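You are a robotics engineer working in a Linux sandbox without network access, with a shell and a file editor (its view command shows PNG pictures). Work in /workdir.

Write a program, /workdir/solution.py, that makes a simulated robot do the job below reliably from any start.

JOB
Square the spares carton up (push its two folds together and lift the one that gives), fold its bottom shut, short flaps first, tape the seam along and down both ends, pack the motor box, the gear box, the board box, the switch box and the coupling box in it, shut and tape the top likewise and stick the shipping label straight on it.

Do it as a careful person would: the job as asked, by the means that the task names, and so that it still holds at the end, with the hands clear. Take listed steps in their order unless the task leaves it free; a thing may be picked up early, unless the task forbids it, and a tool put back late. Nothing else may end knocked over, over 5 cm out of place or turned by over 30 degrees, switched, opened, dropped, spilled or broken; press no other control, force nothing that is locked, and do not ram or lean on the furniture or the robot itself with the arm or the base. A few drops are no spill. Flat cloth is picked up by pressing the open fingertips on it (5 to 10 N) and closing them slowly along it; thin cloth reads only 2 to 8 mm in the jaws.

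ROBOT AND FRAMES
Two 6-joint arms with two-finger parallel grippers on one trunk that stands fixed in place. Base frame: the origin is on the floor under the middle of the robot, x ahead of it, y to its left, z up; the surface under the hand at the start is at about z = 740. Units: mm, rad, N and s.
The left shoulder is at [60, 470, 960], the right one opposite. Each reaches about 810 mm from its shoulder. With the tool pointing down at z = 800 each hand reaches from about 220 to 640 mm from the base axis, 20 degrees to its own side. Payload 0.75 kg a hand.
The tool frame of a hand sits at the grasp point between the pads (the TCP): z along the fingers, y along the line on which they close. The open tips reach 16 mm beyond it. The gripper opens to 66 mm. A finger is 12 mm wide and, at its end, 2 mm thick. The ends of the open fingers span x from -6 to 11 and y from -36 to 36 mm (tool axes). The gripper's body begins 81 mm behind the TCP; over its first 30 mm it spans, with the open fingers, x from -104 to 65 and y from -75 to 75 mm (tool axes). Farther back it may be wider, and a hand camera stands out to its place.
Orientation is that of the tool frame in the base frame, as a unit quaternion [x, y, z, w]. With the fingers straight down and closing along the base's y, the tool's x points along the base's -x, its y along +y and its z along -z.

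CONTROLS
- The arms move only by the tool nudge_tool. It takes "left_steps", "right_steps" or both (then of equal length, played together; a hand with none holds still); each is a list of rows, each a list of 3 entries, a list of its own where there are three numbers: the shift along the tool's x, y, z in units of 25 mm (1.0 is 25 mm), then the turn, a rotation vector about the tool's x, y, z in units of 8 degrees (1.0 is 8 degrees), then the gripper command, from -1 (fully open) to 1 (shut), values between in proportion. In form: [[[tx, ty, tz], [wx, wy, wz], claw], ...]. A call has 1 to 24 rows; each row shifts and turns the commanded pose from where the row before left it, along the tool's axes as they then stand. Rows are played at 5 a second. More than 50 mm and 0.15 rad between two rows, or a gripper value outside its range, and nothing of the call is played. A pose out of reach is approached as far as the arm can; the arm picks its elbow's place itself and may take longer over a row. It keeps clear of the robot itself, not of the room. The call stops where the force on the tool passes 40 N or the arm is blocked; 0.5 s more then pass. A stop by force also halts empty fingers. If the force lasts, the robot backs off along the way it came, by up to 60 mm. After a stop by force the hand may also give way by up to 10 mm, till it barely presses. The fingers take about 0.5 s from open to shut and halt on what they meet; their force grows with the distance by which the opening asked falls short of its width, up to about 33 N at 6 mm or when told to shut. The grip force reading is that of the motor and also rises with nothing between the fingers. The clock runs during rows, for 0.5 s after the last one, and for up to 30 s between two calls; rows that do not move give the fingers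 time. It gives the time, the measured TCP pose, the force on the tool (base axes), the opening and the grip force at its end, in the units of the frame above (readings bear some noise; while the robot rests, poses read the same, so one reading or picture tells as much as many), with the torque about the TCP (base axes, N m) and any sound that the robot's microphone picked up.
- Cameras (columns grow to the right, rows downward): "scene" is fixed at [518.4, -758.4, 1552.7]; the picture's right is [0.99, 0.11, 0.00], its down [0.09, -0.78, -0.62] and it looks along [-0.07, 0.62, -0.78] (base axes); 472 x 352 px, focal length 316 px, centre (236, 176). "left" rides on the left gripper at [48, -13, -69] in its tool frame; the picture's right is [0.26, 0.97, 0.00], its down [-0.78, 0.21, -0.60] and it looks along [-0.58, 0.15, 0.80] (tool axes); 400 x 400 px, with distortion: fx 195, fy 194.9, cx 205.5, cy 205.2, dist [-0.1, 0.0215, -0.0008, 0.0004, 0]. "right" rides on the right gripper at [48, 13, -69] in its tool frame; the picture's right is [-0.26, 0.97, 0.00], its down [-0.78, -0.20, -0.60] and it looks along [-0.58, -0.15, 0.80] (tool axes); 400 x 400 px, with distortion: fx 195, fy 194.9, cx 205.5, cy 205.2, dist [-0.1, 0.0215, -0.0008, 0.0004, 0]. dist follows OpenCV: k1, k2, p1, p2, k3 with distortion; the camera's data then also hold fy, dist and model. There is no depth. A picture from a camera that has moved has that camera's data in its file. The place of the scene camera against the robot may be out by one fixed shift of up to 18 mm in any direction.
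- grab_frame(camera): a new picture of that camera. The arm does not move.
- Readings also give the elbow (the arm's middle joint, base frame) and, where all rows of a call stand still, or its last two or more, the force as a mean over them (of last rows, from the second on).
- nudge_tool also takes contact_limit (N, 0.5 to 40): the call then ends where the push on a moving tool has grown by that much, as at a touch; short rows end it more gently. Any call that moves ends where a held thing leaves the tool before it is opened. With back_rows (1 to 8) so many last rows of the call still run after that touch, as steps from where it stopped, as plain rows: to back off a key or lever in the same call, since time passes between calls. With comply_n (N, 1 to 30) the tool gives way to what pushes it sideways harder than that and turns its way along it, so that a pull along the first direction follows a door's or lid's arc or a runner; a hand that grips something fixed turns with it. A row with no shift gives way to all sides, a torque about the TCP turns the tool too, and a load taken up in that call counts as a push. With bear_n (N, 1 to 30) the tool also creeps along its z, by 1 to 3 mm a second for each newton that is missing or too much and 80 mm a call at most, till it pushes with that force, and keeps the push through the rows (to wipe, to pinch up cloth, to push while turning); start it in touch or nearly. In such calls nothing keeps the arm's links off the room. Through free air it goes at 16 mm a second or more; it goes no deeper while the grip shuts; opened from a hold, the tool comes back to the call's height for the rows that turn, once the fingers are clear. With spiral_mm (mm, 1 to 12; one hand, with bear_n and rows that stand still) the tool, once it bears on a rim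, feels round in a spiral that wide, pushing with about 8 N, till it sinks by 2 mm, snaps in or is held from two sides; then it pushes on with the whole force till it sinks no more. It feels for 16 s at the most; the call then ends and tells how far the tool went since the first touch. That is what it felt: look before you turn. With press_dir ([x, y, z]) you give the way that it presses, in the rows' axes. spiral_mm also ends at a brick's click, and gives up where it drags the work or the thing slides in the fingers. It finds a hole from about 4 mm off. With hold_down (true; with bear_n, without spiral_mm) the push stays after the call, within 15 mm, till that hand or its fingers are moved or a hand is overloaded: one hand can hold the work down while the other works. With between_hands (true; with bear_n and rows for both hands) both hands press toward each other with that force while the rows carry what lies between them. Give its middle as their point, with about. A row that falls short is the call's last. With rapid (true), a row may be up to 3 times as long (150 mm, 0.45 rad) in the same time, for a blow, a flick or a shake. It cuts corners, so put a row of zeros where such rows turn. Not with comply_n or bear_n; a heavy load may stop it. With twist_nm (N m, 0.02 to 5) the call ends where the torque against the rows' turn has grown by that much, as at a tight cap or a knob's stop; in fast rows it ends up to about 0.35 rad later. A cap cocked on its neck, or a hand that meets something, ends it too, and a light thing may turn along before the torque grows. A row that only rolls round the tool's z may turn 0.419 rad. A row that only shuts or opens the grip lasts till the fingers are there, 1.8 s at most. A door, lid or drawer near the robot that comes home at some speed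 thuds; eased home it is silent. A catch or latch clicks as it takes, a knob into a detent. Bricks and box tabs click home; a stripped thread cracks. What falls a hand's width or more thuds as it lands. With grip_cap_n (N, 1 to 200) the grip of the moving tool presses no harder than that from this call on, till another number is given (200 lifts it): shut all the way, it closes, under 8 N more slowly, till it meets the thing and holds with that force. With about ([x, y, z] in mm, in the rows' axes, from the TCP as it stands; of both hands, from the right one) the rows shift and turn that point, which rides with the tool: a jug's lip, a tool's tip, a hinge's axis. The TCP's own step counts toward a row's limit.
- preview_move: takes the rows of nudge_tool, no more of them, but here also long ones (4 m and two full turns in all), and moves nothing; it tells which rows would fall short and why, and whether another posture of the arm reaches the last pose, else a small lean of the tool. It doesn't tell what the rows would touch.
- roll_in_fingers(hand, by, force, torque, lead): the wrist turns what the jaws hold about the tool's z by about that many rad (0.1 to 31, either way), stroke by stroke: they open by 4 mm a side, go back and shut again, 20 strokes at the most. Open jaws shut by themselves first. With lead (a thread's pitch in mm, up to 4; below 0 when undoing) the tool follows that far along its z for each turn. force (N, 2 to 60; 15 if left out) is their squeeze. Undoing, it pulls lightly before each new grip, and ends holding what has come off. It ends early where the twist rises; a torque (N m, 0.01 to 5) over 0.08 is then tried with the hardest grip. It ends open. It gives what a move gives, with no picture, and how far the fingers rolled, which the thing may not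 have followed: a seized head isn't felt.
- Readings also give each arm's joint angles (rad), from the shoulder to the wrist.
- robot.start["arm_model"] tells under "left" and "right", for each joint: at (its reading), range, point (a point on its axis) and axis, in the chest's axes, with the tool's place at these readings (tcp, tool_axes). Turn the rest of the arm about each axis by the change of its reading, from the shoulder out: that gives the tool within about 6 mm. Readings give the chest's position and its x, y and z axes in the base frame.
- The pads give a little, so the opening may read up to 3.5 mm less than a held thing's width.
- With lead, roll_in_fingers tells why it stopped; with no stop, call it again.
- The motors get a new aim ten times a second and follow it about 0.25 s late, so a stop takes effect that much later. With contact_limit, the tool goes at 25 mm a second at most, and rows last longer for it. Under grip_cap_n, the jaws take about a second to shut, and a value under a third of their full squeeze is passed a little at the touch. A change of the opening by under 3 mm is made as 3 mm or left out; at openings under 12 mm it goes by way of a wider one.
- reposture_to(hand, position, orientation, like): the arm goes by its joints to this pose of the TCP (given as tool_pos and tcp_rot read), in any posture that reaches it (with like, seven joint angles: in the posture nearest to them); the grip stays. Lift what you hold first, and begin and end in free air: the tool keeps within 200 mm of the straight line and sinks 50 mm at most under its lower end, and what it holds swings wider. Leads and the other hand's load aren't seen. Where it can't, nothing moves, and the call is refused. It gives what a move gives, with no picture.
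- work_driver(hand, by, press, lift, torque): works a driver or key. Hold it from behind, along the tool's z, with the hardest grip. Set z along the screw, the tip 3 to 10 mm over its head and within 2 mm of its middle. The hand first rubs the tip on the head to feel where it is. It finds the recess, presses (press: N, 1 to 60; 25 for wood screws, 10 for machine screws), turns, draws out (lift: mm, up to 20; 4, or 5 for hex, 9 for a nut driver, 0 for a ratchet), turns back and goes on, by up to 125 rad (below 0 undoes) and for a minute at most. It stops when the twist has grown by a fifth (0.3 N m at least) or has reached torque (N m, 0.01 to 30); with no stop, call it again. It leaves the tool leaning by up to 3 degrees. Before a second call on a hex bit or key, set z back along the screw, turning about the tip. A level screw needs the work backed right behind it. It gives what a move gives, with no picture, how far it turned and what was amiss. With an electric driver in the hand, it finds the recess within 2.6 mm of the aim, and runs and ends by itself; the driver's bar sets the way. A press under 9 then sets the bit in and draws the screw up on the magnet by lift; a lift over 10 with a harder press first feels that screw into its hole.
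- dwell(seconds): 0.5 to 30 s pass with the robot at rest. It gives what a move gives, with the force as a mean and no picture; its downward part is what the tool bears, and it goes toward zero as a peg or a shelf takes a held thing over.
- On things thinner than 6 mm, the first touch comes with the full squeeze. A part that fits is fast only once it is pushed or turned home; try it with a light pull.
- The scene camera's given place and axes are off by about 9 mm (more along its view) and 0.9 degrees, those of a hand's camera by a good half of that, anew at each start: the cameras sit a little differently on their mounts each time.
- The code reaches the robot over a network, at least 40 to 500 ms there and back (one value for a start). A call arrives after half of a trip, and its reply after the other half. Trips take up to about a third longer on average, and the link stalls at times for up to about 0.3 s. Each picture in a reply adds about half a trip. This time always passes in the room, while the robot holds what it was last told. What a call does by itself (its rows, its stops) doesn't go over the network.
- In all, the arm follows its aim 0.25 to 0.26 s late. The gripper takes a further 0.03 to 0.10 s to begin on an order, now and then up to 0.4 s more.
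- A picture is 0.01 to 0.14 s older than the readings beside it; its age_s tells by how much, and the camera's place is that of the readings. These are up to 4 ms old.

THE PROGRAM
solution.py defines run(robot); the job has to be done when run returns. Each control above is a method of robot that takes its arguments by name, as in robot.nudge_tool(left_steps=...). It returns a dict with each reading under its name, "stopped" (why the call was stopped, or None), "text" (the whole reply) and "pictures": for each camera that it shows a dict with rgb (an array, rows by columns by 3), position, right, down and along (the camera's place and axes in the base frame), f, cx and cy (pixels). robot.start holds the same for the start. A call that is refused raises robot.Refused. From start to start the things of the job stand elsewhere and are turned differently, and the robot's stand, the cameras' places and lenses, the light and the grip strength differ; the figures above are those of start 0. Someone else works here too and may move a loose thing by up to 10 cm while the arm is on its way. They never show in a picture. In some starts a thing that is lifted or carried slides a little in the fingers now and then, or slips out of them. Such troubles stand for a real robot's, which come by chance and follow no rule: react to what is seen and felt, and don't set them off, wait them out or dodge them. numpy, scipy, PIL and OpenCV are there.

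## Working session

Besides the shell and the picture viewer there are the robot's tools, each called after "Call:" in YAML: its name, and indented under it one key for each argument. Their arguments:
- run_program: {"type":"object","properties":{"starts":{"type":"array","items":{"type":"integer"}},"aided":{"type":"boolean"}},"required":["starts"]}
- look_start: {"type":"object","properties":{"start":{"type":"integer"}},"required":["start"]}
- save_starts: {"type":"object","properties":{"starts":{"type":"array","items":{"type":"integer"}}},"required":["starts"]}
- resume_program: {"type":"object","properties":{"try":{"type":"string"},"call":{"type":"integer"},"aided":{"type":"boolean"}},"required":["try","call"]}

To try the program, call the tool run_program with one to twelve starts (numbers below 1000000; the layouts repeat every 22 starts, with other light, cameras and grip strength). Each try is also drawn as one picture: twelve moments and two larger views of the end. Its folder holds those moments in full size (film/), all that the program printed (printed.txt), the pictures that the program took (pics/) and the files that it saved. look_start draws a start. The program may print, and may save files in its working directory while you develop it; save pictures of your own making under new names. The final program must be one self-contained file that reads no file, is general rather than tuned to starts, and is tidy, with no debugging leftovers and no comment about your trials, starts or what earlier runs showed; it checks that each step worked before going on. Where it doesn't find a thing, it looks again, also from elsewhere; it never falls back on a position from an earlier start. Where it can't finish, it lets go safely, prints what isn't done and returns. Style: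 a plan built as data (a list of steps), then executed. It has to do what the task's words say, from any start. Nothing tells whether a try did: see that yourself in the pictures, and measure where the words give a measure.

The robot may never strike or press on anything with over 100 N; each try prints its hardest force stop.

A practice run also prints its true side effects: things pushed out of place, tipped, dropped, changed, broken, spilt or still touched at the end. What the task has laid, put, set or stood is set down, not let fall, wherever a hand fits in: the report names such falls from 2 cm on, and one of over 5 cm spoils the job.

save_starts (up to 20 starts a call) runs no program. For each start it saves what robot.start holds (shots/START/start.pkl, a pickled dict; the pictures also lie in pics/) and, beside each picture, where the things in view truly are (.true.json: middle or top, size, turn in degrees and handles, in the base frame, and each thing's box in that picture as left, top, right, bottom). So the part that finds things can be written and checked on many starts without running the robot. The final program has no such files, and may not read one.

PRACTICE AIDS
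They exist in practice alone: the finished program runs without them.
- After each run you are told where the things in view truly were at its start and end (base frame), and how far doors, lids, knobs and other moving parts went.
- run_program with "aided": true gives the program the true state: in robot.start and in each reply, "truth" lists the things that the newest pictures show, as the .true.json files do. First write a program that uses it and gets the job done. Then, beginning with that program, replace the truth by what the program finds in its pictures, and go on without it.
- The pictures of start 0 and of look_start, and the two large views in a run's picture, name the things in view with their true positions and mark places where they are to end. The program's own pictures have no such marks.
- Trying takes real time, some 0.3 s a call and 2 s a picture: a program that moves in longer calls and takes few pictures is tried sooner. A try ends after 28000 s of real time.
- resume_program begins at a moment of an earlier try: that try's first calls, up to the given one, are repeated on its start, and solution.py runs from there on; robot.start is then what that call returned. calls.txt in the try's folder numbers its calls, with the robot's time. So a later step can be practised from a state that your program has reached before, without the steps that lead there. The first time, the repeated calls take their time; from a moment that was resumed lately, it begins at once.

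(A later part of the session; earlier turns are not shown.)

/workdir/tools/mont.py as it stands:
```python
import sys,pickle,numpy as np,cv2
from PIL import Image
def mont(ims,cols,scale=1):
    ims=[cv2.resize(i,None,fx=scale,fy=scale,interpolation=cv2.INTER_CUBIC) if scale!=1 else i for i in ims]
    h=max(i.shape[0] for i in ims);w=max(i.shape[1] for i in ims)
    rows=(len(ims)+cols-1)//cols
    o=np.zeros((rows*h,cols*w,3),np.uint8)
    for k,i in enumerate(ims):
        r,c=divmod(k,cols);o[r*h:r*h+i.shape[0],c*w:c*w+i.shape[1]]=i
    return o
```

View /workdir/runs/004_start0/film.png

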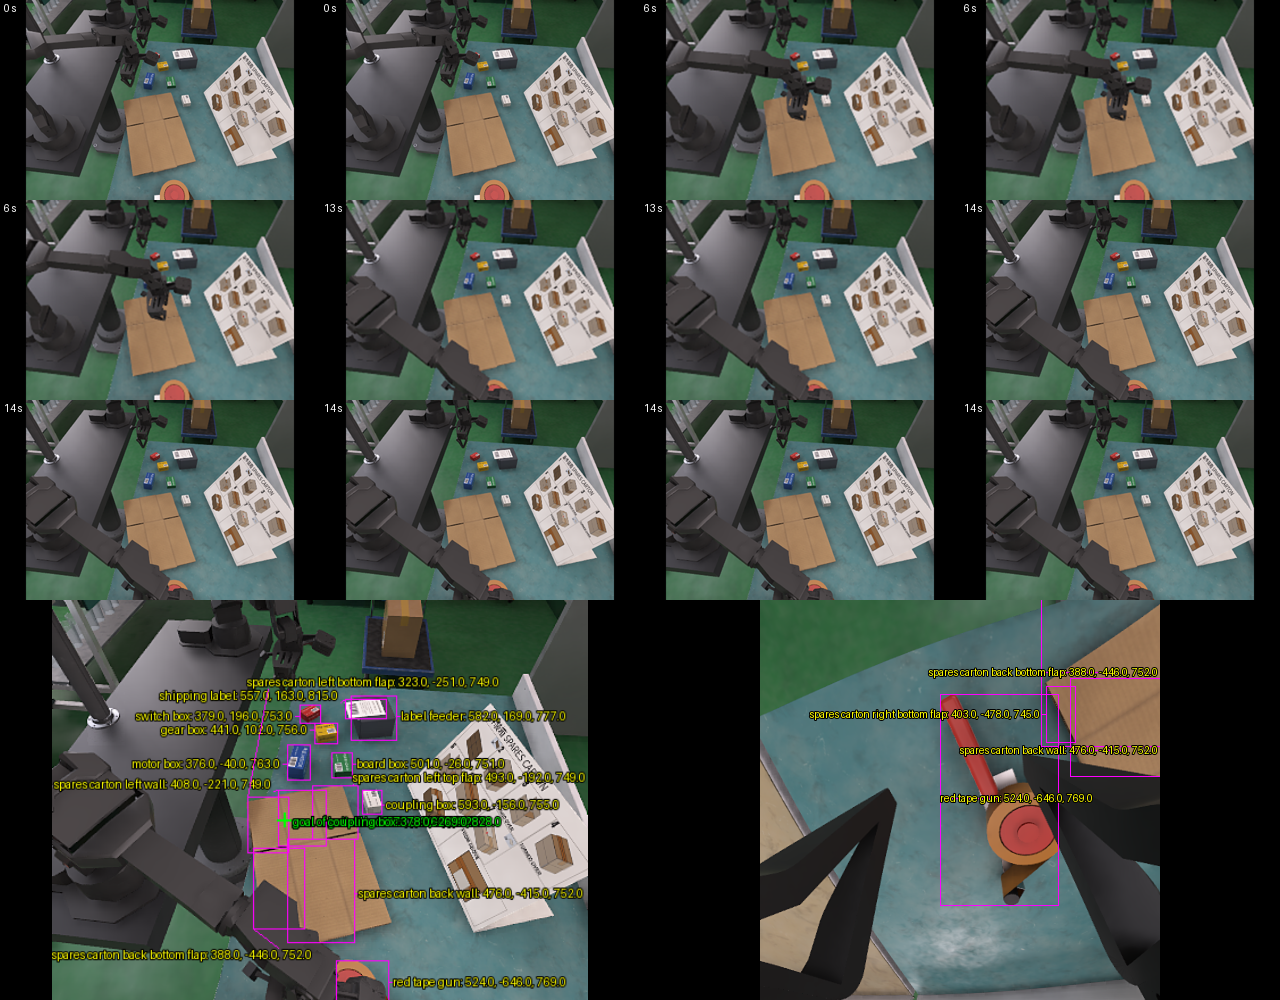

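```bash
cd /workdir; cat > tools/m.py <<'E'
#!/usr/bin/env python3
# usage: m.py out cols scale files...   (append :r to rotate 180, :x0,y0,x1,y1 to crop)
import sys;sys.path.insert(0,'/workdir/tools')
from mont import *
import os
ims=[]
for f in sys.argv[4:]:
    p=f.split(':');im=np.array(Image.open(p[0]).convert('RGB'))
    for o in p[1:]:
        if o=='r':im=im[::-1,::-1].copy()
        else:
            a,b,c,d=map(int,o.split(','));im=im[b:d,a:c].copy()
    s=float(sys.argv[3])
    if s!=1: im=cv2.resize(im,None,fx=s,fy=s,interpolation=cv2.INTER_CUBIC if s>1 else cv2.INTER_AREA)
    cv2.putText(im,os.path.basename(p[0])[:-4],(3,12),0,0.4,(255,255,0),1)
    ims.append(im)
Image.fromarray(mont(ims,int(sys.argv[2]))).save('/workdir/v/'+sys.argv[1]+'.png')
E
chmod +x tools/m.py; P=runs/004_start0/pics; tools/m.py a 2 2 $P/007_right.png:r $P/009_right.png:r $P/011_right.png:r $P/014_right.png
```

```text
(no output)
```

View /workdir/v/a.png

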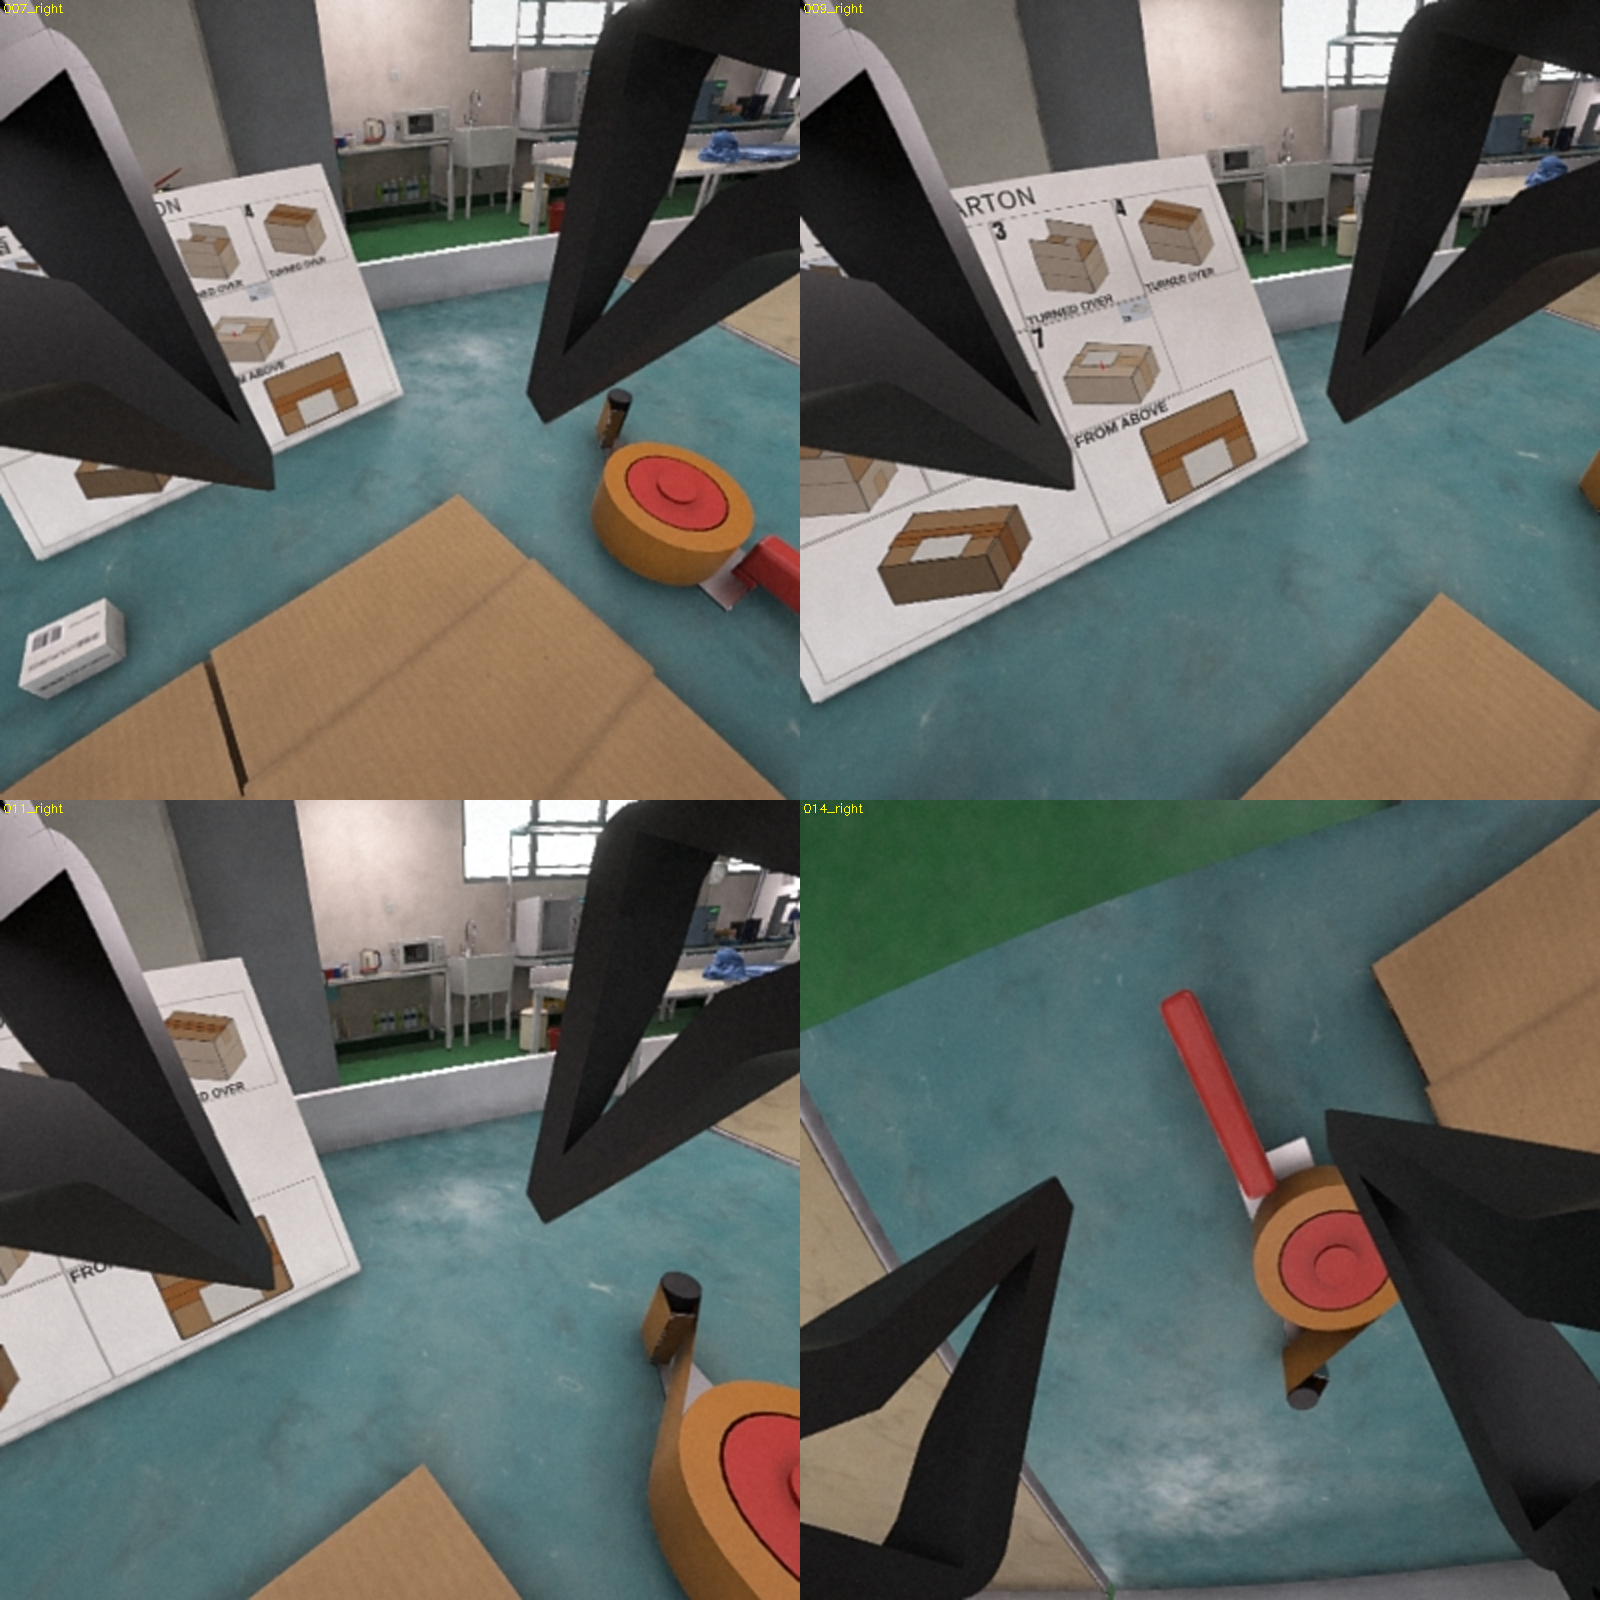

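```bash
cd /workdir; mkdir -p dev; cat > dev/xlib.py <<'E'
import numpy as np, time, json, cv2
from scipy.spatial.transform import Rotation as Rot
np.set_printoptions(precision=1,suppress=True,linewidth=200)
HANDS=('left','right')
def unit(v):
    v=np.array(v,float);return v/np.linalg.norm(v)
def V(*a): return np.array(a,float)
def frame(z,y):
    z=unit(z);y=np.array(y,float);y=unit(y-z*(y@z));return np.column_stack([np.cross(y,z),y,z])
def framex(z,x):
    z=unit(z);x=np.array(x,float);x=unit(x-z*(x@z));return np.column_stack([x,np.cross(z,x),z])
def rot(axis,deg): return Rot.from_rotvec(unit(axis)*np.radians(deg)).as_matrix()
def rv(M): return Rot.from_matrix(M).as_rotvec()
def Rz(a): c,s=np.cos(a),np.sin(a);return np.array([[c,-s,0],[s,c,0],[0,0,1.]])
def Ry(a): c,s=np.cos(a),np.sin(a);return np.array([[c,0,s],[0,1,0],[-s,0,c]])
def Rx(a): c,s=np.cos(a),np.sin(a);return np.array([[1,0,0],[0,c,-s],[0,s,c]])
SH={'left':V(60,470,960),'right':V(60,-470,960)}
L1,L2,L3,BEND=305.9,300.,199.7,0.1974
T0=np.array([[0,0,1.],[0,1,0],[-1,0,0]])   # tool axes in last link axes (x forward)
def fk(h,q):
    "q: 6 canonical joints (right arm signs)"
    A=Rz(q[0]);e=SH[h]+A@V(np.sin(q[1]+BEND),0,np.cos(q[1]+BEND))*L1
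    F=A@Ry(q[1]+q[2]-np.pi/2);w=e+F[:,0]*L2
    G=F@Rx(q[3])@Ry(q[4])@Rx(q[5])
    return w+G[:,0]*L3,G@T0,e,w
def ik(h,p,M,flip=False):
    w=np.array(p,float)-M[:,2]*L3-SH[h];d=np.linalg.norm(w)
    q0=np.arctan2(w[1],w[0]);r=np.hypot(w[0],w[1]);a=np.arctan2(r,w[2])
    dd=min(d,L1+L2-1e-6)
    b=np.arccos((L1**2+dd**2-L2**2)/(2*L1*dd));c=np.arccos((L2**2+dd**2-L1**2)/(2*L2*dd))
    q1=a-b-BEND;q2=a+c-q1
    F=Rz(q0)@Ry(q1+q2-np.pi/2);W=F.T@M@T0.T
    q4=np.arccos(np.clip(W[0,0],-1,1));q3=np.arctan2(W[1,0],-W[2,0])
    if flip: q4=-q4;q3=(q3+2*np.pi)%(2*np.pi)-np.pi
    X=(Rx(q3)@Ry(q4)).T@W;q5=np.arctan2(X[2,1],X[1,1])
    return V(q0,q1,q2,q3,q4,q5),d
LO=V(-3.054,-1.815,0.035,-3.054,-1.833,-3.054);HI=V(3.054,1.222,3.107,3.054,2.199,3.054)
def canon(h,j):
    q=V(j[0],j[1],j[3],j[4],j[5],j[6])
    return q*V(-1,1,1,-1,1,-1) if h=='left' else q
def uncanon(h,q):
    q=q*V(-1,1,1,-1,1,-1) if h=='left' else q
    return [q[0],q[1],0.,q[2],q[3],q[4],q[5]]
class X:
    def __init__(s,robot,state=None):
        s.r=robot;s.last=robot.start;s.n=0;s.seen={}
        s.cmd={h:s.pose(h) for h in HANDS};s.g={h:-1. for h in HANDS}
        if state:
            s.cmd={h:(V(*state['cmd'][h][0]),Rot.from_quat(state['cmd'][h][1]).as_matrix()) for h in HANDS};s.g=state['g'];s.n=state['n'];s.seen=state.get('seen',{})
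        s.note(robot.start)
    def note(s,x):
        for t in x.get('truth',[]) or []: s.seen[t['name']]=t
    def mark(s,name=''):
        print('STATE',name,json.dumps(dict(n=s.n,g=s.g,cmd={h:[s.cmd[h][0].tolist(),Rot.from_matrix(s.cmd[h][1]).as_quat().tolist()] for h in HANDS},seen=s.seen)))
    def pose(s,h):
        return np.array(s.last[h+'_tool_pos'],float),Rot.from_quat(s.last[h+'_tcp_rot']).as_matrix()
    def q(s,h): return canon(h,s.last[h+'_joint angles'])
    def rep(s,hs):
        for h in hs:
            p,M=s.cmd[h];q,Q=s.pose(h)
            print(f'#{s.n} {h[0]} at',q,'e',q-p,'r',np.degrees(rv(Q@M.T)),'F',V(*s.last[h+'_contact_force']),'gap',s.last[h+'_finger_gap'],'q',s.q(h),s.last['stopped'] or '')
        for l in s.last['text'].split('\n'):
            if not any(l.startswith(k) for k in('time','left_','right_','chest','left joints','right joints')): print('   >>',l[:300])
    def path(s,left=None,right=None,v=40,w=0.14,quiet=False,**kw):
        "lists of (p,M[,g]) waypoints; same length if both"
        W={h:x for h,x in(('left',left),('right',right)) if x};rows={h:[] for h in W};poses={h:[] for h in W}
        cur={h:s.cmd[h] for h in W}
        for k in range(len(next(iter(W.values())))):
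            n=1;seg={}
            for h in W:
                p0,M0=cur[h];x=W[h][k];p=p0 if x[0] is None else V(*x[0]);M=M0 if x[1] is None else x[1]
                if len(x)>2: s.g[h]=float(x[2])
                r=rv(M0.T@M);seg[h]=(p0,M0,p,r,s.g[h]);cur[h]=(p,M)
                n=int(max(n,np.ceil(np.linalg.norm(p-p0)/v-1e-6),np.ceil(np.linalg.norm(r)/w-1e-6)))
            for h in W:
                p0,Mk,p,r,g=seg[h]
                for i in range(n):
                    rows[h].append([(Mk.T@(p-p0)/n/25).tolist(),(r/n/np.radians(8)).tolist(),g]);Mk=Mk@Rot.from_rotvec(r/n).as_matrix()
                    poses[h].append((p0+(p-p0)*(i+1)/n,Mk))
        N=len(next(iter(rows.values())))
        for i in range(0,N,24):
            s.last=s.r.nudge_tool(**{h+'_steps':rows[h][i:i+24] for h in W},**kw);s.n+=1;s.note(s.last)
            for h in W: s.cmd[h]=poses[h][min(i+23,N-1)]
            if s.last['stopped'] or not quiet: s.rep(W)
            if s.last['stopped']:
                for h in W: s.cmd[h]=s.pose(h)
                return s.last['stopped']
    def go(s,h,p=None,M=None,g=None,**kw):
        return s.path(**{h:[(p,M) if g is None else (p,M,g)]},**kw)
    def rel(s,h,d,**kw): return s.go(h,s.cmd[h][0]+V(*d),**kw)
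    def grip(s,h,g,**kw): return s.path(**{h:[(None,None,g)]*3},**kw)
    def repost(s,h,p,M,flip=False):
        q,d=ik(h,p,M,flip)
        s.last=s.r.reposture_to(hand=h,position=list(map(float,p)),orientation=Rot.from_matrix(M).as_quat().tolist(),like=list(map(float,uncanon(h,q))));s.n+=1
        s.cmd[h]=(V(*p),M);s.rep([h])
    def pic(s,c,name=None):
        x=s.r.grab_frame(camera=c);s.n+=1;s.note(x);s.fresh={t['name']:t for t in x.get('truth',[]) or []}
        p=x['pictures'][c]
        if name:
            cv2.imwrite(f'{name}.png',p['rgb'][...,::-1])
            d={k:(v.tolist() if hasattr(v,'tolist') else v) for k,v in p.items() if k!='rgb'}
            d['truth']=x.get('truth');d['read']={k:v for k,v in s.last.items() if k.startswith(('left','right'))}
            json.dump(d,open(f'{name}.json','w'))
        return p
    def carton(s,tag=''):
        print('  carton',tag,'; '.join((f"{t['name'][14:].replace('bottom flap','B').replace('top flap','T')} {t['now']:.0f}" if 'now' in t else f"{t['name'][14:]} {t.get('centre',t.get('top'))} yaw {t['yaw']} tilt {t.get('tilt')}") for n,t in sorted(s.fresh.items()) if n.startswith('spares')))
CAM={'left':V(48,-13,-69),'right':V(48,13,-69)}
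def look(h,eye,target,up):
    "tool pose with the camera at eye and target seen 15 deg off tool z toward -x; tool x near 'up'"
    M=framex(unit(V(*target)-V(*eye)),up)@Ry(np.radians(8))
    return V(*eye)-M@CAM[h],M
E
cat > dev/b.py <<'E'
#!/usr/bin/env python3
# b.py exp.py [try mark] : build solution.py from xlib + experiment
import sys,re
st='None'
if len(sys.argv)>2:
    import glob
    d=glob.glob(f'/workdir/runs/{sys.argv[2]}*')[0]
    for l in open(d+'/printed.txt'):
        if l.startswith('STATE '+sys.argv[3]+' '):
            js=l.split(' ',2)[2].strip();st='json.loads(%r)'%js
            import json;print(d,'call',json.loads(js)['n'])
open('/workdir/solution.py','w').write(open('/workdir/dev/xlib.py').read()+'\nSTATE='+st+'\n'+open(sys.argv[1]).read())
E
cat > dev/p <<'E'
#!/bin/bash
d=$(ls -d /workdir/runs/${1}* | tail -1); echo $d; grep -v '^STATE' $d/printed.txt | cut -c1-${2:-260}
E
chmod +x dev/b.py dev/p
python3 - <<'E'
import sys;sys.path.insert(0,'dev')
from xlib import *
import pickle
np.set_printoptions(precision=3)
for i in range(4):
  s=pickle.load(open(f'shots/{i}/start.pkl','rb'))
  for h in HANDS:
    q=canon(h,s[h+'_joint angles']);p,M,e,w=fk(h,q);M0=Rot.from_quat(s[h+'_tcp_rot']).as_matrix()
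    print(p-s[h+'_tool_pos'],rv(M@M0.T),e-s[h+'_elbow'],ik(h,s[h+'_tool_pos'],M0)[0]-q)
print(s['arm_model']['left']['axis'],s['arm_model']['right']['axis'])
E
cat > dev/e1.py <<'E'
def run(robot):
    x=X(robot);h='right'
    x.grip(h,1)
    G=Rz(np.radians(10));c=V(524,-646,769)
    def view(n,eye,tg,up,h='right'):
        p,M=look(h,eye,tg,up);print(n,ik(h,p,M))
        x.go(h,p+V(0,0,60),M,quiet=True);x.go(h,p,M);x.pic(h,n);x.rel(h,[0,0,60],quiet=True)
    view('leaf1',[480,-330,1000],[800,-330,870],[0,0,-1])
    view('leaf2',[520,-480,1000],[800,-480,870],[0,0,-1])
    view('g1',c+G@V(0,0,230),c,[-1,0,0])
    view('g2',c+G@V(125,0,150),c+G@V(125,0,0),[-1,0,0])
    view('g3',c+G@V(60,-20,150),c+G@V(100,-20,0),[-1,0,0])
    view('g4',c+G@V(125,110,110),c+G@V(125,0,0),[0,1,0])
    view('g5',c+G@V(110,-140,110),c+G@V(110,-20,0),[0,-1,0])
    view('g6',c+G@V(-50,-20,140),c+G@V(-50,-20,0),[-1,0,0])
    view('g7',c+G@V(-50,110,100),c+G@V(-50,-20,0),[0,1,0])
    view('g8',c+G@V(-30,-150,100),c+G@V(-30,-20,0),[0,-1,0])
    x.grip('left',1)
    F=V(570,166,815)
    view('f1',F+V(-20,0,170),F,[-1,0,0],'left')
    view('f2',F+V(-190,-30,50),F+V(0,0,-20),[0,0,-1],'left')
    view('f3',F+V(-90,150,50),F+V(-30,0,-20),[0,0,-1],'left')
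E
dev/b.py dev/e1.py
```

```text
[ 0.312 -0.266 -0.781] [-0.001  0.002 -0.001] [ 0.634 -0.258 -1.106] [-0.001 -0.002  0.001  0.002  0.    -0.002]
[0.428 0.187 0.177] [-0.    -0.001 -0.001] [-0.571  0.651  0.35 ] [-0.    -0.001  0.002  0.001 -0.    -0.001]
[ 0.593 -0.082  0.138] [-0.002 -0.     0.001] [0.096 0.489 0.036] [-0.002 -0.     0.001  0.001  0.001 -0.001]
[ 0.14  -0.086 -0.049] [ 0.     0.002 -0.001] [ 0.086  0.599 -0.437] [ 0.001 -0.001  0.001 -0.001 -0.001 -0.   ]
[ 0.274  0.207 -0.081] [-0.    -0.    -0.001] [ 0.549 -0.635  0.321] [-0.001  0.    -0.    -0.     0.    -0.002]
[ 0.604 -0.184  0.244] [-0.    -0.001  0.   ] [ 0.098  0.334 -0.335] [ 0.001 -0.001  0.002  0.    -0.     0.001]
[-0.151  0.402  0.399] [ 0.     0.001 -0.   ] [ 0.515 -0.409 -0.044] [-0.001 -0.     0.002 -0.001 -0.002 -0.001]
[ 0.187  0.007 -0.388] [-0.002  0.001  0.   ] [ 0.64   0.279 -0.339] [-0.    -0.002  0.001  0.001 -0.    -0.   ]
[[0.0, 0.0, -1.0], [-0.4862, 0.8738, 0.0], [0.0, 0.0, 0.0], [-0.4862, 0.8738, 0.0], [-0.8707, -0.4845, 0.0841], [-0.4861, 0.8739, 0.0013], [0.0249, 0.0123, 0.9996]] [[0.0, 0.0, 1.0], [-0.6352, 0.7723, 0.0], [0.0, 0.0, 0.0], [-0.6352, 0.7723, 0.0], [0.7677, 0.6314, -0.1089], [-0.6352, 0.7724, 0.0005], [-0.0157, -0.0123, -0.9998]]
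```

Call:
run_program:
  starts: [0]
  aided: true

```text
start 0: the program ran to its end; ended at 77 s after 54 calls; force stops 0; side effects: none; picture: runs/005_start0/film.png
truly, at the start (base frame, mm): spares carton middle [420.0, -255.0, 742.0], turned -71.0 degrees; motor box middle [376.0, -40.0, 763.0], turned -94.0 degrees; spares carton inside top [378.0, -269.0, 828.0], turned -71.0 degrees; gear box middle [441.0, 102.0, 756.0], turned 21.0 degrees; board box middle [501.0, -26.0, 751.0], turned -78.0 degrees; switch box middle [379.0, 196.0, 753.0], turned 48.0 degrees; coupling box middle [593.0, -156.0, 755.0], turned 106.0 degrees; shipping label middle [557.0, 163.0, 815.0], turned -75.0 degrees; spares carton left bottom flap middle [323.0, -251.0, 749.0], turned to 0.0 degrees (shut 90.0, open 0.0); spares carton left wall middle [408.0, -221.0, 749.0], turned to 2.0 degrees (shut 90.0, open 0.0); spares carton front bottom flap middle [331.0, -286.0, 742.0], turned to 0.0 degrees (shut 90.0, open 0.0); spares carton left top flap middle [493.0, -192.0, 749.0], turned to 0.0 degrees (shut 90.0, open 0.0); spares carton front top flap middle [508.0, -223.0, 742.0], turned to 0.0 degrees (shut 90.0, open 0.0); spares carton back bottom flap middle [388.0, -446.0, 752.0], turned to 0.0 degrees (shut 90.0, open 0.0); spares carton back wall middle [476.0, -415.0, 752.0], turned to 178.0 degrees (shut 90.0, open 0.0); label feeder middle [582.0, 169.0, 777.0], turned -75.0 degrees
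truly, at the end (base frame, mm): motor box middle [376.0, -40.0, 763.0], turned -94.0 degrees; spares carton inside top [378.0, -269.0, 828.0], turned -71.0 degrees; gear box middle [441.0, 102.0, 756.0], turned 21.0 degrees; board box middle [501.0, -26.0, 751.0], turned -78.0 degrees; switch box middle [379.0, 196.0, 753.0], turned 48.0 degrees; coupling box middle [593.0, -156.0, 755.0], turned 106.0 degrees; shipping label middle [557.0, 163.0, 815.0], turned -75.0 degrees; label feeder middle [582.0, 169.0, 777.0], turned -75.0 degrees; red tape gun middle [524.0, -646.0, 769.0], turned 10.0 degrees; spares carton back bottom flap middle [388.0, -446.0, 752.0], turned to 0.0 degrees (shut 90.0, open 0.0); spares carton back wall middle [476.0, -415.0, 752.0], turned to 178.0 degrees (shut 90.0, open 0.0); spares carton left top flap middle [493.0, -192.0, 749.0], turned to 0.0 degrees (shut 90.0, open 0.0); spares carton back top flap middle [565.0, -384.0, 752.0], turned to 0.0 degrees (shut 90.0, open 0.0); spares carton left wall middle [408.0, -221.0, 749.0], turned to 2.0 degrees (shut 90.0, open 0.0); spares carton front top flap middle [508.0, -223.0, 742.0], turned to 0.0 degrees (shut 90.0, open 0.0); spares carton left bottom flap middle [323.0, -251.0, 749.0], turned to 0.0 degrees (shut 90.0, open 0.0)
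truly, parts that move: spares carton left bottom flap turns from 90 (shut) to 0 (open) degrees: 0 at the start, 0 to 0 on the way, 0 at the end; spares carton left wall turns from 90 (shut) to 0 (open) degrees: 2 at the start, 2 to 2 on the way, 2 at the end; spares carton front bottom flap turns from 90 (shut) to 0 (open) degrees: 0 at the start, 0 to 0 on the way, 0 at the end; spares carton left top flap turns from 90 (shut) to 0 (open) degrees: 0 at the start, 0 to 0 on the way, 0 at the end; spares carton front top flap turns from 90 (shut) to 0 (open) degrees: 0 at the start, 0 to 0 on the way, 0 at the end; spares carton back bottom flap turns from 90 (shut) to 0 (open) degrees: 0 at the start, 0 to 0 on the way, 0 at the end; spares carton back wall turns from 90 (shut) to 0 (open) degrees: 178 at the start, 178 to 178 on the way, 178 at the end; spares carton back top flap turns from 90 (shut) to 0 (open) degrees: 0 at the start, 0 to 0 on the way, 0 at the end
.0 q [-0.3  0.9  0.7 -0.   1.7 -0.4] 
g2 (array([-0.3,  1.3,  0.2, -0. ,  1.8, -0.3]), np.float64(678.8584746163526))
#15 r at [ 564.2 -656.5  903.6] e [-120.8  -19.2   59.6] r [ 1.8  1.5 -0. ] F [22.4 -8.4  0.4] gap 0.0 q [-0.3  0.9  0.7 -0.   1.7 -0.4] 
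g3 (array([-0.4,  1.1,  0.4,  0.1,  1.5, -0.3]), np.float64(602.5521480915974))
#19 r at [ 520.2 -685.3  932.7] e [-122.1  -19.9   77.2] r [ 0.8 -0.2 -0.5] F [ 1.6 -0.7  3.4] gap 0.0 q [-0.5  0.5  1.3  0.1  1.3 -0.5] 
g4 (array([-0. ,  0.8,  1.2, -0.7,  1.1,  1.9]), np.float64(534.5639580509021))
#23 r at [ 500.2 -615.7  928.8] e [-119.7  -20.3   79. ] r [ 0.9 -0.3 -0.2] F [ 1.7 -0.3  4. ] gap 0.0 q [-0.1  0.3  1.7 -0.7  1.   1.9] 
g5 (array([-0.5,  1.3,  0.2,  0.6,  2.1, -1.8]), np.float64(720.2918573798178))
#27 r at [ 536.5 -692.8  915.3] e [-128.4   -8.6   62.4] r [  1.5   1.9 -22.2] F [ 13.7 -10.6  -0.1] gap 0.0 q [-0.7  1.   0.7  0.6  1.9 -1.7] 
g6 (array([-0.4,  0.8,  1.2, -0.1,  1.3, -0.4]), np.float64(535.3634038928527))
#31 r at [ 399.4 -640.7  910.9] e [-116.8   46.7   76.9] r [  0.7   0.1 -21.8] F [ 2.  -1.4  3.1] gap 0.0 q [-0.5  0.3  1.7 -0.   1.3 -0.1] 
g7 (array([-0.1,  0.4,  2.1, -1.1,  0.8,  2.5]), np.float64(356.79504805690357))
#35 r at [ 357.3 -558.4  929.1] e [-89.5  70.2  79.8] r [  0.9  -0.1 -21.9] F [1.7 0.4 4.7] gap 0.0 q [ 0.2  0.1  2.1 -0.8  1.3  2.5] 
g8 (array([-0.7,  1.3,  0.2,  0.6,  2.2, -1.9]), np.float64(632.0905636539248))
#39 r at [ 377.6 -609.9  968.4] e [-151.8  106.8  119.1] r [ 1.1 -1.  82.2] F [ 2.7 -0.6  3.4] gap 0.0 q [-0.3  0.5  1.4 -0.3  2.   3.1] 
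   >> right hand out of reach, approached as far as the arm can: row 1 (row 1: joint 6 at its end (1 is at the shoulder); short by 11.0 mm and 0.017 rad)
#42 l at [352.6  23.4 984.1] e [ 1.2 -0.7 -1.7] r [-0.2 -0.1  0. ] F [ 6.9 -9.9  3.9] gap 0.0 q [-1.   0.7  0.7 -0.   1.7 -1. ] 
f1 (array([-0.5,  1.1,  0.2, -0. ,  1.8, -0.5]), np.float64(633.3907289673721))
#44 l at [494.3 116.1 908.4] e [-102.1  -62.9   -6.5] r [0.8 1.  0.2] F [ 18.6 -15.5   0.4] gap 0.0 q [-0.7  0.9  0.7 -0.   1.6 -0.7] 
f2 (array([-1. ,  0.5,  1.9,  1.5,  0.9, -2.3]), np.float64(404.86563644288657))
#48 l at [358.5  96.6 886.3] e [-101.9  -65.3   11.3] r [-0.3 -0.4  0.1] F [ 0.2 -2.4  4.5] gap 0.0 q [-1.3  0.5  1.8  1.3  1.1 -2.3] 
f3 (array([-0.2,  0.5,  1.9, -1.5,  0.8,  2.2]), np.float64(406.0743938123157))
#52 l at [402.1 149.5 884.1] e [-121.1  -93.4   14.1] r [-0.5 -2.1 26. ] F [ 2.5 -0.7  4.1] gap 0.0 q [-0.8  0.3  2.3  3.1  0.5 -3.1]
```

```bash
cd /workdir; dev/p 005 | head -20; ls runs/005_start0; P=runs/005_start0; tools/m.py a 4 1.2 $P/leaf1.png:r $P/leaf2.png:r $P/g?.png $P/f1.png $P/f2.png:r
```

```text
/workdir/runs/005_start0
#1 r at [ 341.9 -239.2  976.3] e [-0.2 -0.3  0. ] r [-0.1 -0.   0. ] F [0.1 0.1 0.1] gap 0.0 q [0.7 0.1 1.8 0.  1.3 0.7] 
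leaf1 (array([ 0.4,  0.1,  2. , -1.4,  0.3,  1.6]), np.float64(383.84260254317934))
#3 r at [ 563.9 -343.  1012.5] e [0.1 0.  5.6] r [ 0.8 -0.1 -0.5] F [1.  0.6 2.4] gap 0.0 q [ 0.4  0.1  2.  -1.4  0.3  1.6] 
leaf2 (array([-0.1,  0.2,  1.9,  0.4,  0.1, -0.5]), np.float64(406.27019891577305))
#7 r at [ 604.5 -494.  1006.7] e [ 0.5 -1.   3.9] r [ 0.8 -0.1  0.2] F [ 1.2 -1.2  3.9] gap 0.0 q [-0.1  0.2  1.9  0.5  0.1 -0.5] 
g1 (array([-0.3,  0.8,  0.7, -0. ,  1.7, -0.3]), np.float64(585.2260788480199))
#11 r at [ 561.2 -657.5  914.2] e [-0.7  1.5 -9.8] r [1.6 0.9 0. ] F [12.8 -4.1  1.8] gap 0.0 q [-0.3  0.9  0.7 -0.   1.7 -0.4] 
g2 (array([-0.3,  1.3,  0.2, -0. ,  1.8, -0.3]), np.float64(678.8584746163526))
#15 r at [ 564.2 -656.5  903.6] e [-120.8  -19.2   59.6] r [ 1.8  1.5 -0. ] F [22.4 -8.4  0.4] gap 0.0 q [-0.3  0.9  0.7 -0.   1.7 -0.4] 
g3 (array([-0.4,  1.1,  0.4,  0.1,  1.5, -0.3]), np.float64(602.5521480915974))
#19 r at [ 520.2 -685.3  932.7] e [-122.1  -19.9   77.2] r [ 0.8 -0.2 -0.5] F [ 1.6 -0.7  3.4] gap 0.0 q [-0.5  0.5  1.3  0.1  1.3 -0.5] 
g4 (array([-0. ,  0.8,  1.2, -0.7,  1.1,  1.9]), np.float64(534.5639580509021))
#23 r at [ 500.2 -615.7  928.8] e [-119.7  -20.3   79. ] r [ 0.9 -0.3 -0.2] F [ 1.7 -0.3  4. ] gap 0.0 q [-0.1  0.3  1.7 -0.7  1.   1.9] 
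g5 (array([-0.5,  1.3,  0.2,  0.6,  2.1, -1.8]), np.float64(720.2918573798178))
#27 r at [ 536.5 -692.8  915.3] e [-128.4   -8.6   62.4] r [  1.5   1.9 -22.2] F [ 13.7 -10.6  -0.1] gap 0.0 q [-0.7  1.   0.7  0.6  1.9 -1.7] 
g6 (array([-0.4,  0.8,  1.2, -0.1,  1.3, -0.4]), np.float64(535.3634038928527))
#31 r at [ 399.4 -640.7  910.9] e [-116.8   46.7   76.9] r [  0.7   0.1 -21.8] F [ 2.  -1.4  3.1] gap 0.0 q [-0.5  0.3  1.7 -0.   1.3 -0.1] 
g7 (array([-0.1,  0.4,  2.1, -1.1,  0.8,  2.5]), np.float64(356.79504805690357))
#35 r at [ 357.3 -558.4  929.1] e [-89.5  70.2  79.8] r [  0.9  -0.1 -21.9] F [1.7 0.4 4.7] gap 0.0 q [ 0.2  0.1  2.1 -0.8  1.3  2.5] 
calls.txt
f1.json
f1.png
f2.json
f2.png
f3.json
f3.png
film
film.png
g1.json
g1.png
g2.json
g2.png
g3.json
g3.png
g4.json
g4.png
g5.json
g5.png
g6.json
g6.png
g7.json
g7.png
g8.json
g8.png
leaf1.json
leaf1.png
leaf2.json
leaf2.png
pics
printed.txt
solution.py
```

View /workdir/v/a.png

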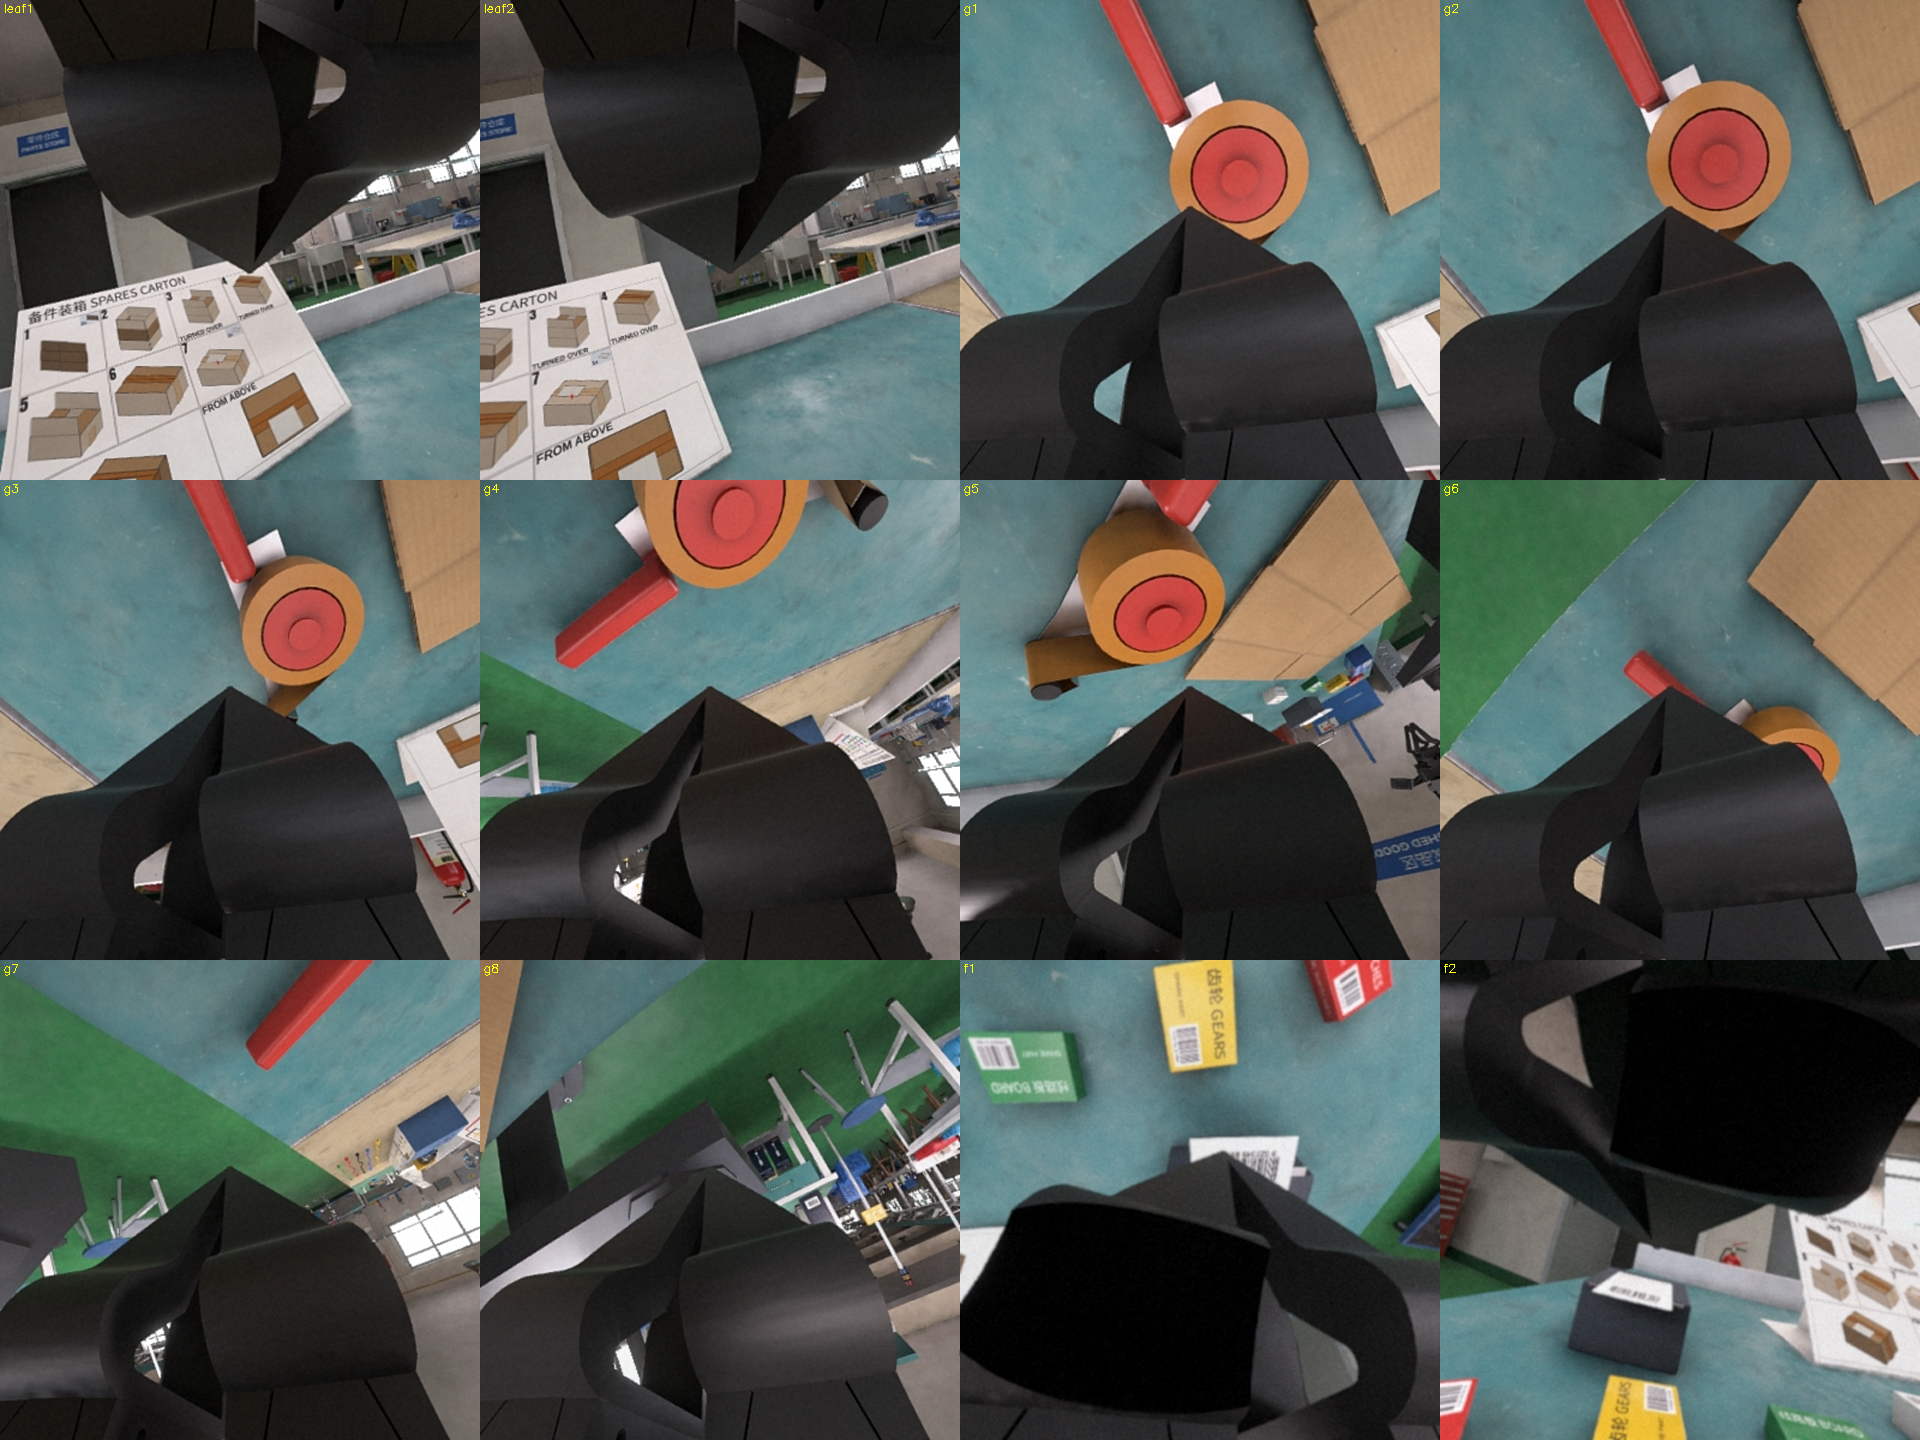

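```bash
cd /workdir; cat > tools/cam.py <<'E'
import json,numpy as np,cv2,pickle
from PIL import Image
def load(path):
    path=path.replace('.png','').replace('.json','')
    d=json.load(open(path+'.json'));d['rgb']=np.array(Image.open(path+'.png').convert('RGB'));return d
def RC(c):
    R=np.array([c['right'],c['down'],c['along']],float);u,_,v=np.linalg.svd(R);return u@v,np.array(c['position'],float)
def proj(c,P):
    R,C=RC(c);X=(np.asarray(P,float)-C)@R.T;x=X[...,0]/X[...,2];y=X[...,1]/X[...,2]
    if c.get('dist') is not None:
        k1,k2,p1,p2,k3=c['dist'];r2=x*x+y*y;f=1+k1*r2+k2*r2**2+k3*r2**3
        x,y=x*f+2*p1*x*y+p2*(r2+2*x*x),y*f+p1*(r2+2*y*y)+2*p2*x*y
    o=np.stack([x*c['f']+c['cx'],y*c.get('fy',c['f'])+c['cy']],-1);o[X[...,2]<=0]=-1e4
    return o
def ray(c,uv):
    R,C=RC(c);K=np.array([[c['f'],0,c['cx']],[0,c.get('fy',c['f']),c['cy']],[0,0,1.]])
    n=cv2.undistortPointsIter(np.array(uv,float).reshape(-1,1,2),K,np.array(c.get('dist',[0]*5),float),None,None,(3,50,1e-9))[:,0]
    d=np.c_[n,np.ones(len(n))]@R;return C,d/np.linalg.norm(d,axis=1,keepdims=True)
def onz(c,uv,z):
    C,d=ray(c,uv);return C+d*((z-C[2])/d[:,2])[:,None]
def rect(c,o,ex,ey,x0,x1,y0,y1,s=3,grid=10):
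    xs=np.arange(x0,x1,1/s);ys=np.arange(y1,y0,-1/s);Xg,Yg=np.meshgrid(xs,ys)
    P=np.array(o)+Xg[...,None]*np.array(ex)+Yg[...,None]*np.array(ey);uv=proj(c,P).astype(np.float32)
    im=cv2.remap(c['rgb'],uv[...,0]-.5,uv[...,1]-.5,cv2.INTER_CUBIC)
    if grid:
        ov=im.copy()
        for x in range(int(np.ceil(x0/grid))*grid,int(x1),grid):
            cv2.line(ov,(int((x-x0)*s),0),(int((x-x0)*s),im.shape[0]),(255,255,255) if x%(5*grid) else (255,255,0),1)
        for y in range(int(np.ceil(y0/grid))*grid,int(y1),grid):
            cv2.line(ov,(0,int((y1-y)*s)),(im.shape[1],int((y1-y)*s)),(255,255,255) if y%(5*grid) else (255,255,0),1)
        im=cv2.addWeighted(im,.8,ov,.2,0)
        for x in range(int(np.ceil(x0/grid/5))*grid*5,int(x1),grid*5): cv2.putText(im,str(x),(int((x-x0)*s)+2,12),0,.4,(255,255,0),1)
        for y in range(int(np.ceil(y0/grid/5))*grid*5,int(y1),grid*5): cv2.putText(im,str(y),(2,int((y1-y)*s)-2),0,.4,(255,255,0),1)
    return im
E
python3 - <<'E'
import sys;sys.path.insert(0,'tools')
from cam import *;from mont import mont
a=np.radians(10);ex=[np.cos(a),np.sin(a),0];ey=[-np.sin(a),np.cos(a),0]
ims=[]
for f,z in(('runs/004_start0/pics/014_right',783),('runs/004_start0/pics/014_right',794),('runs/005_start0/g1',794),('runs/005_start0/g5',794)):
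    ims.append(rect(load(f),[524,-646,z],ex,ey,-180,180,-100,100,2.5))
Image.fromarray(mont(ims,2)).save('v/a.png')
E
```

```text
(no output)
```

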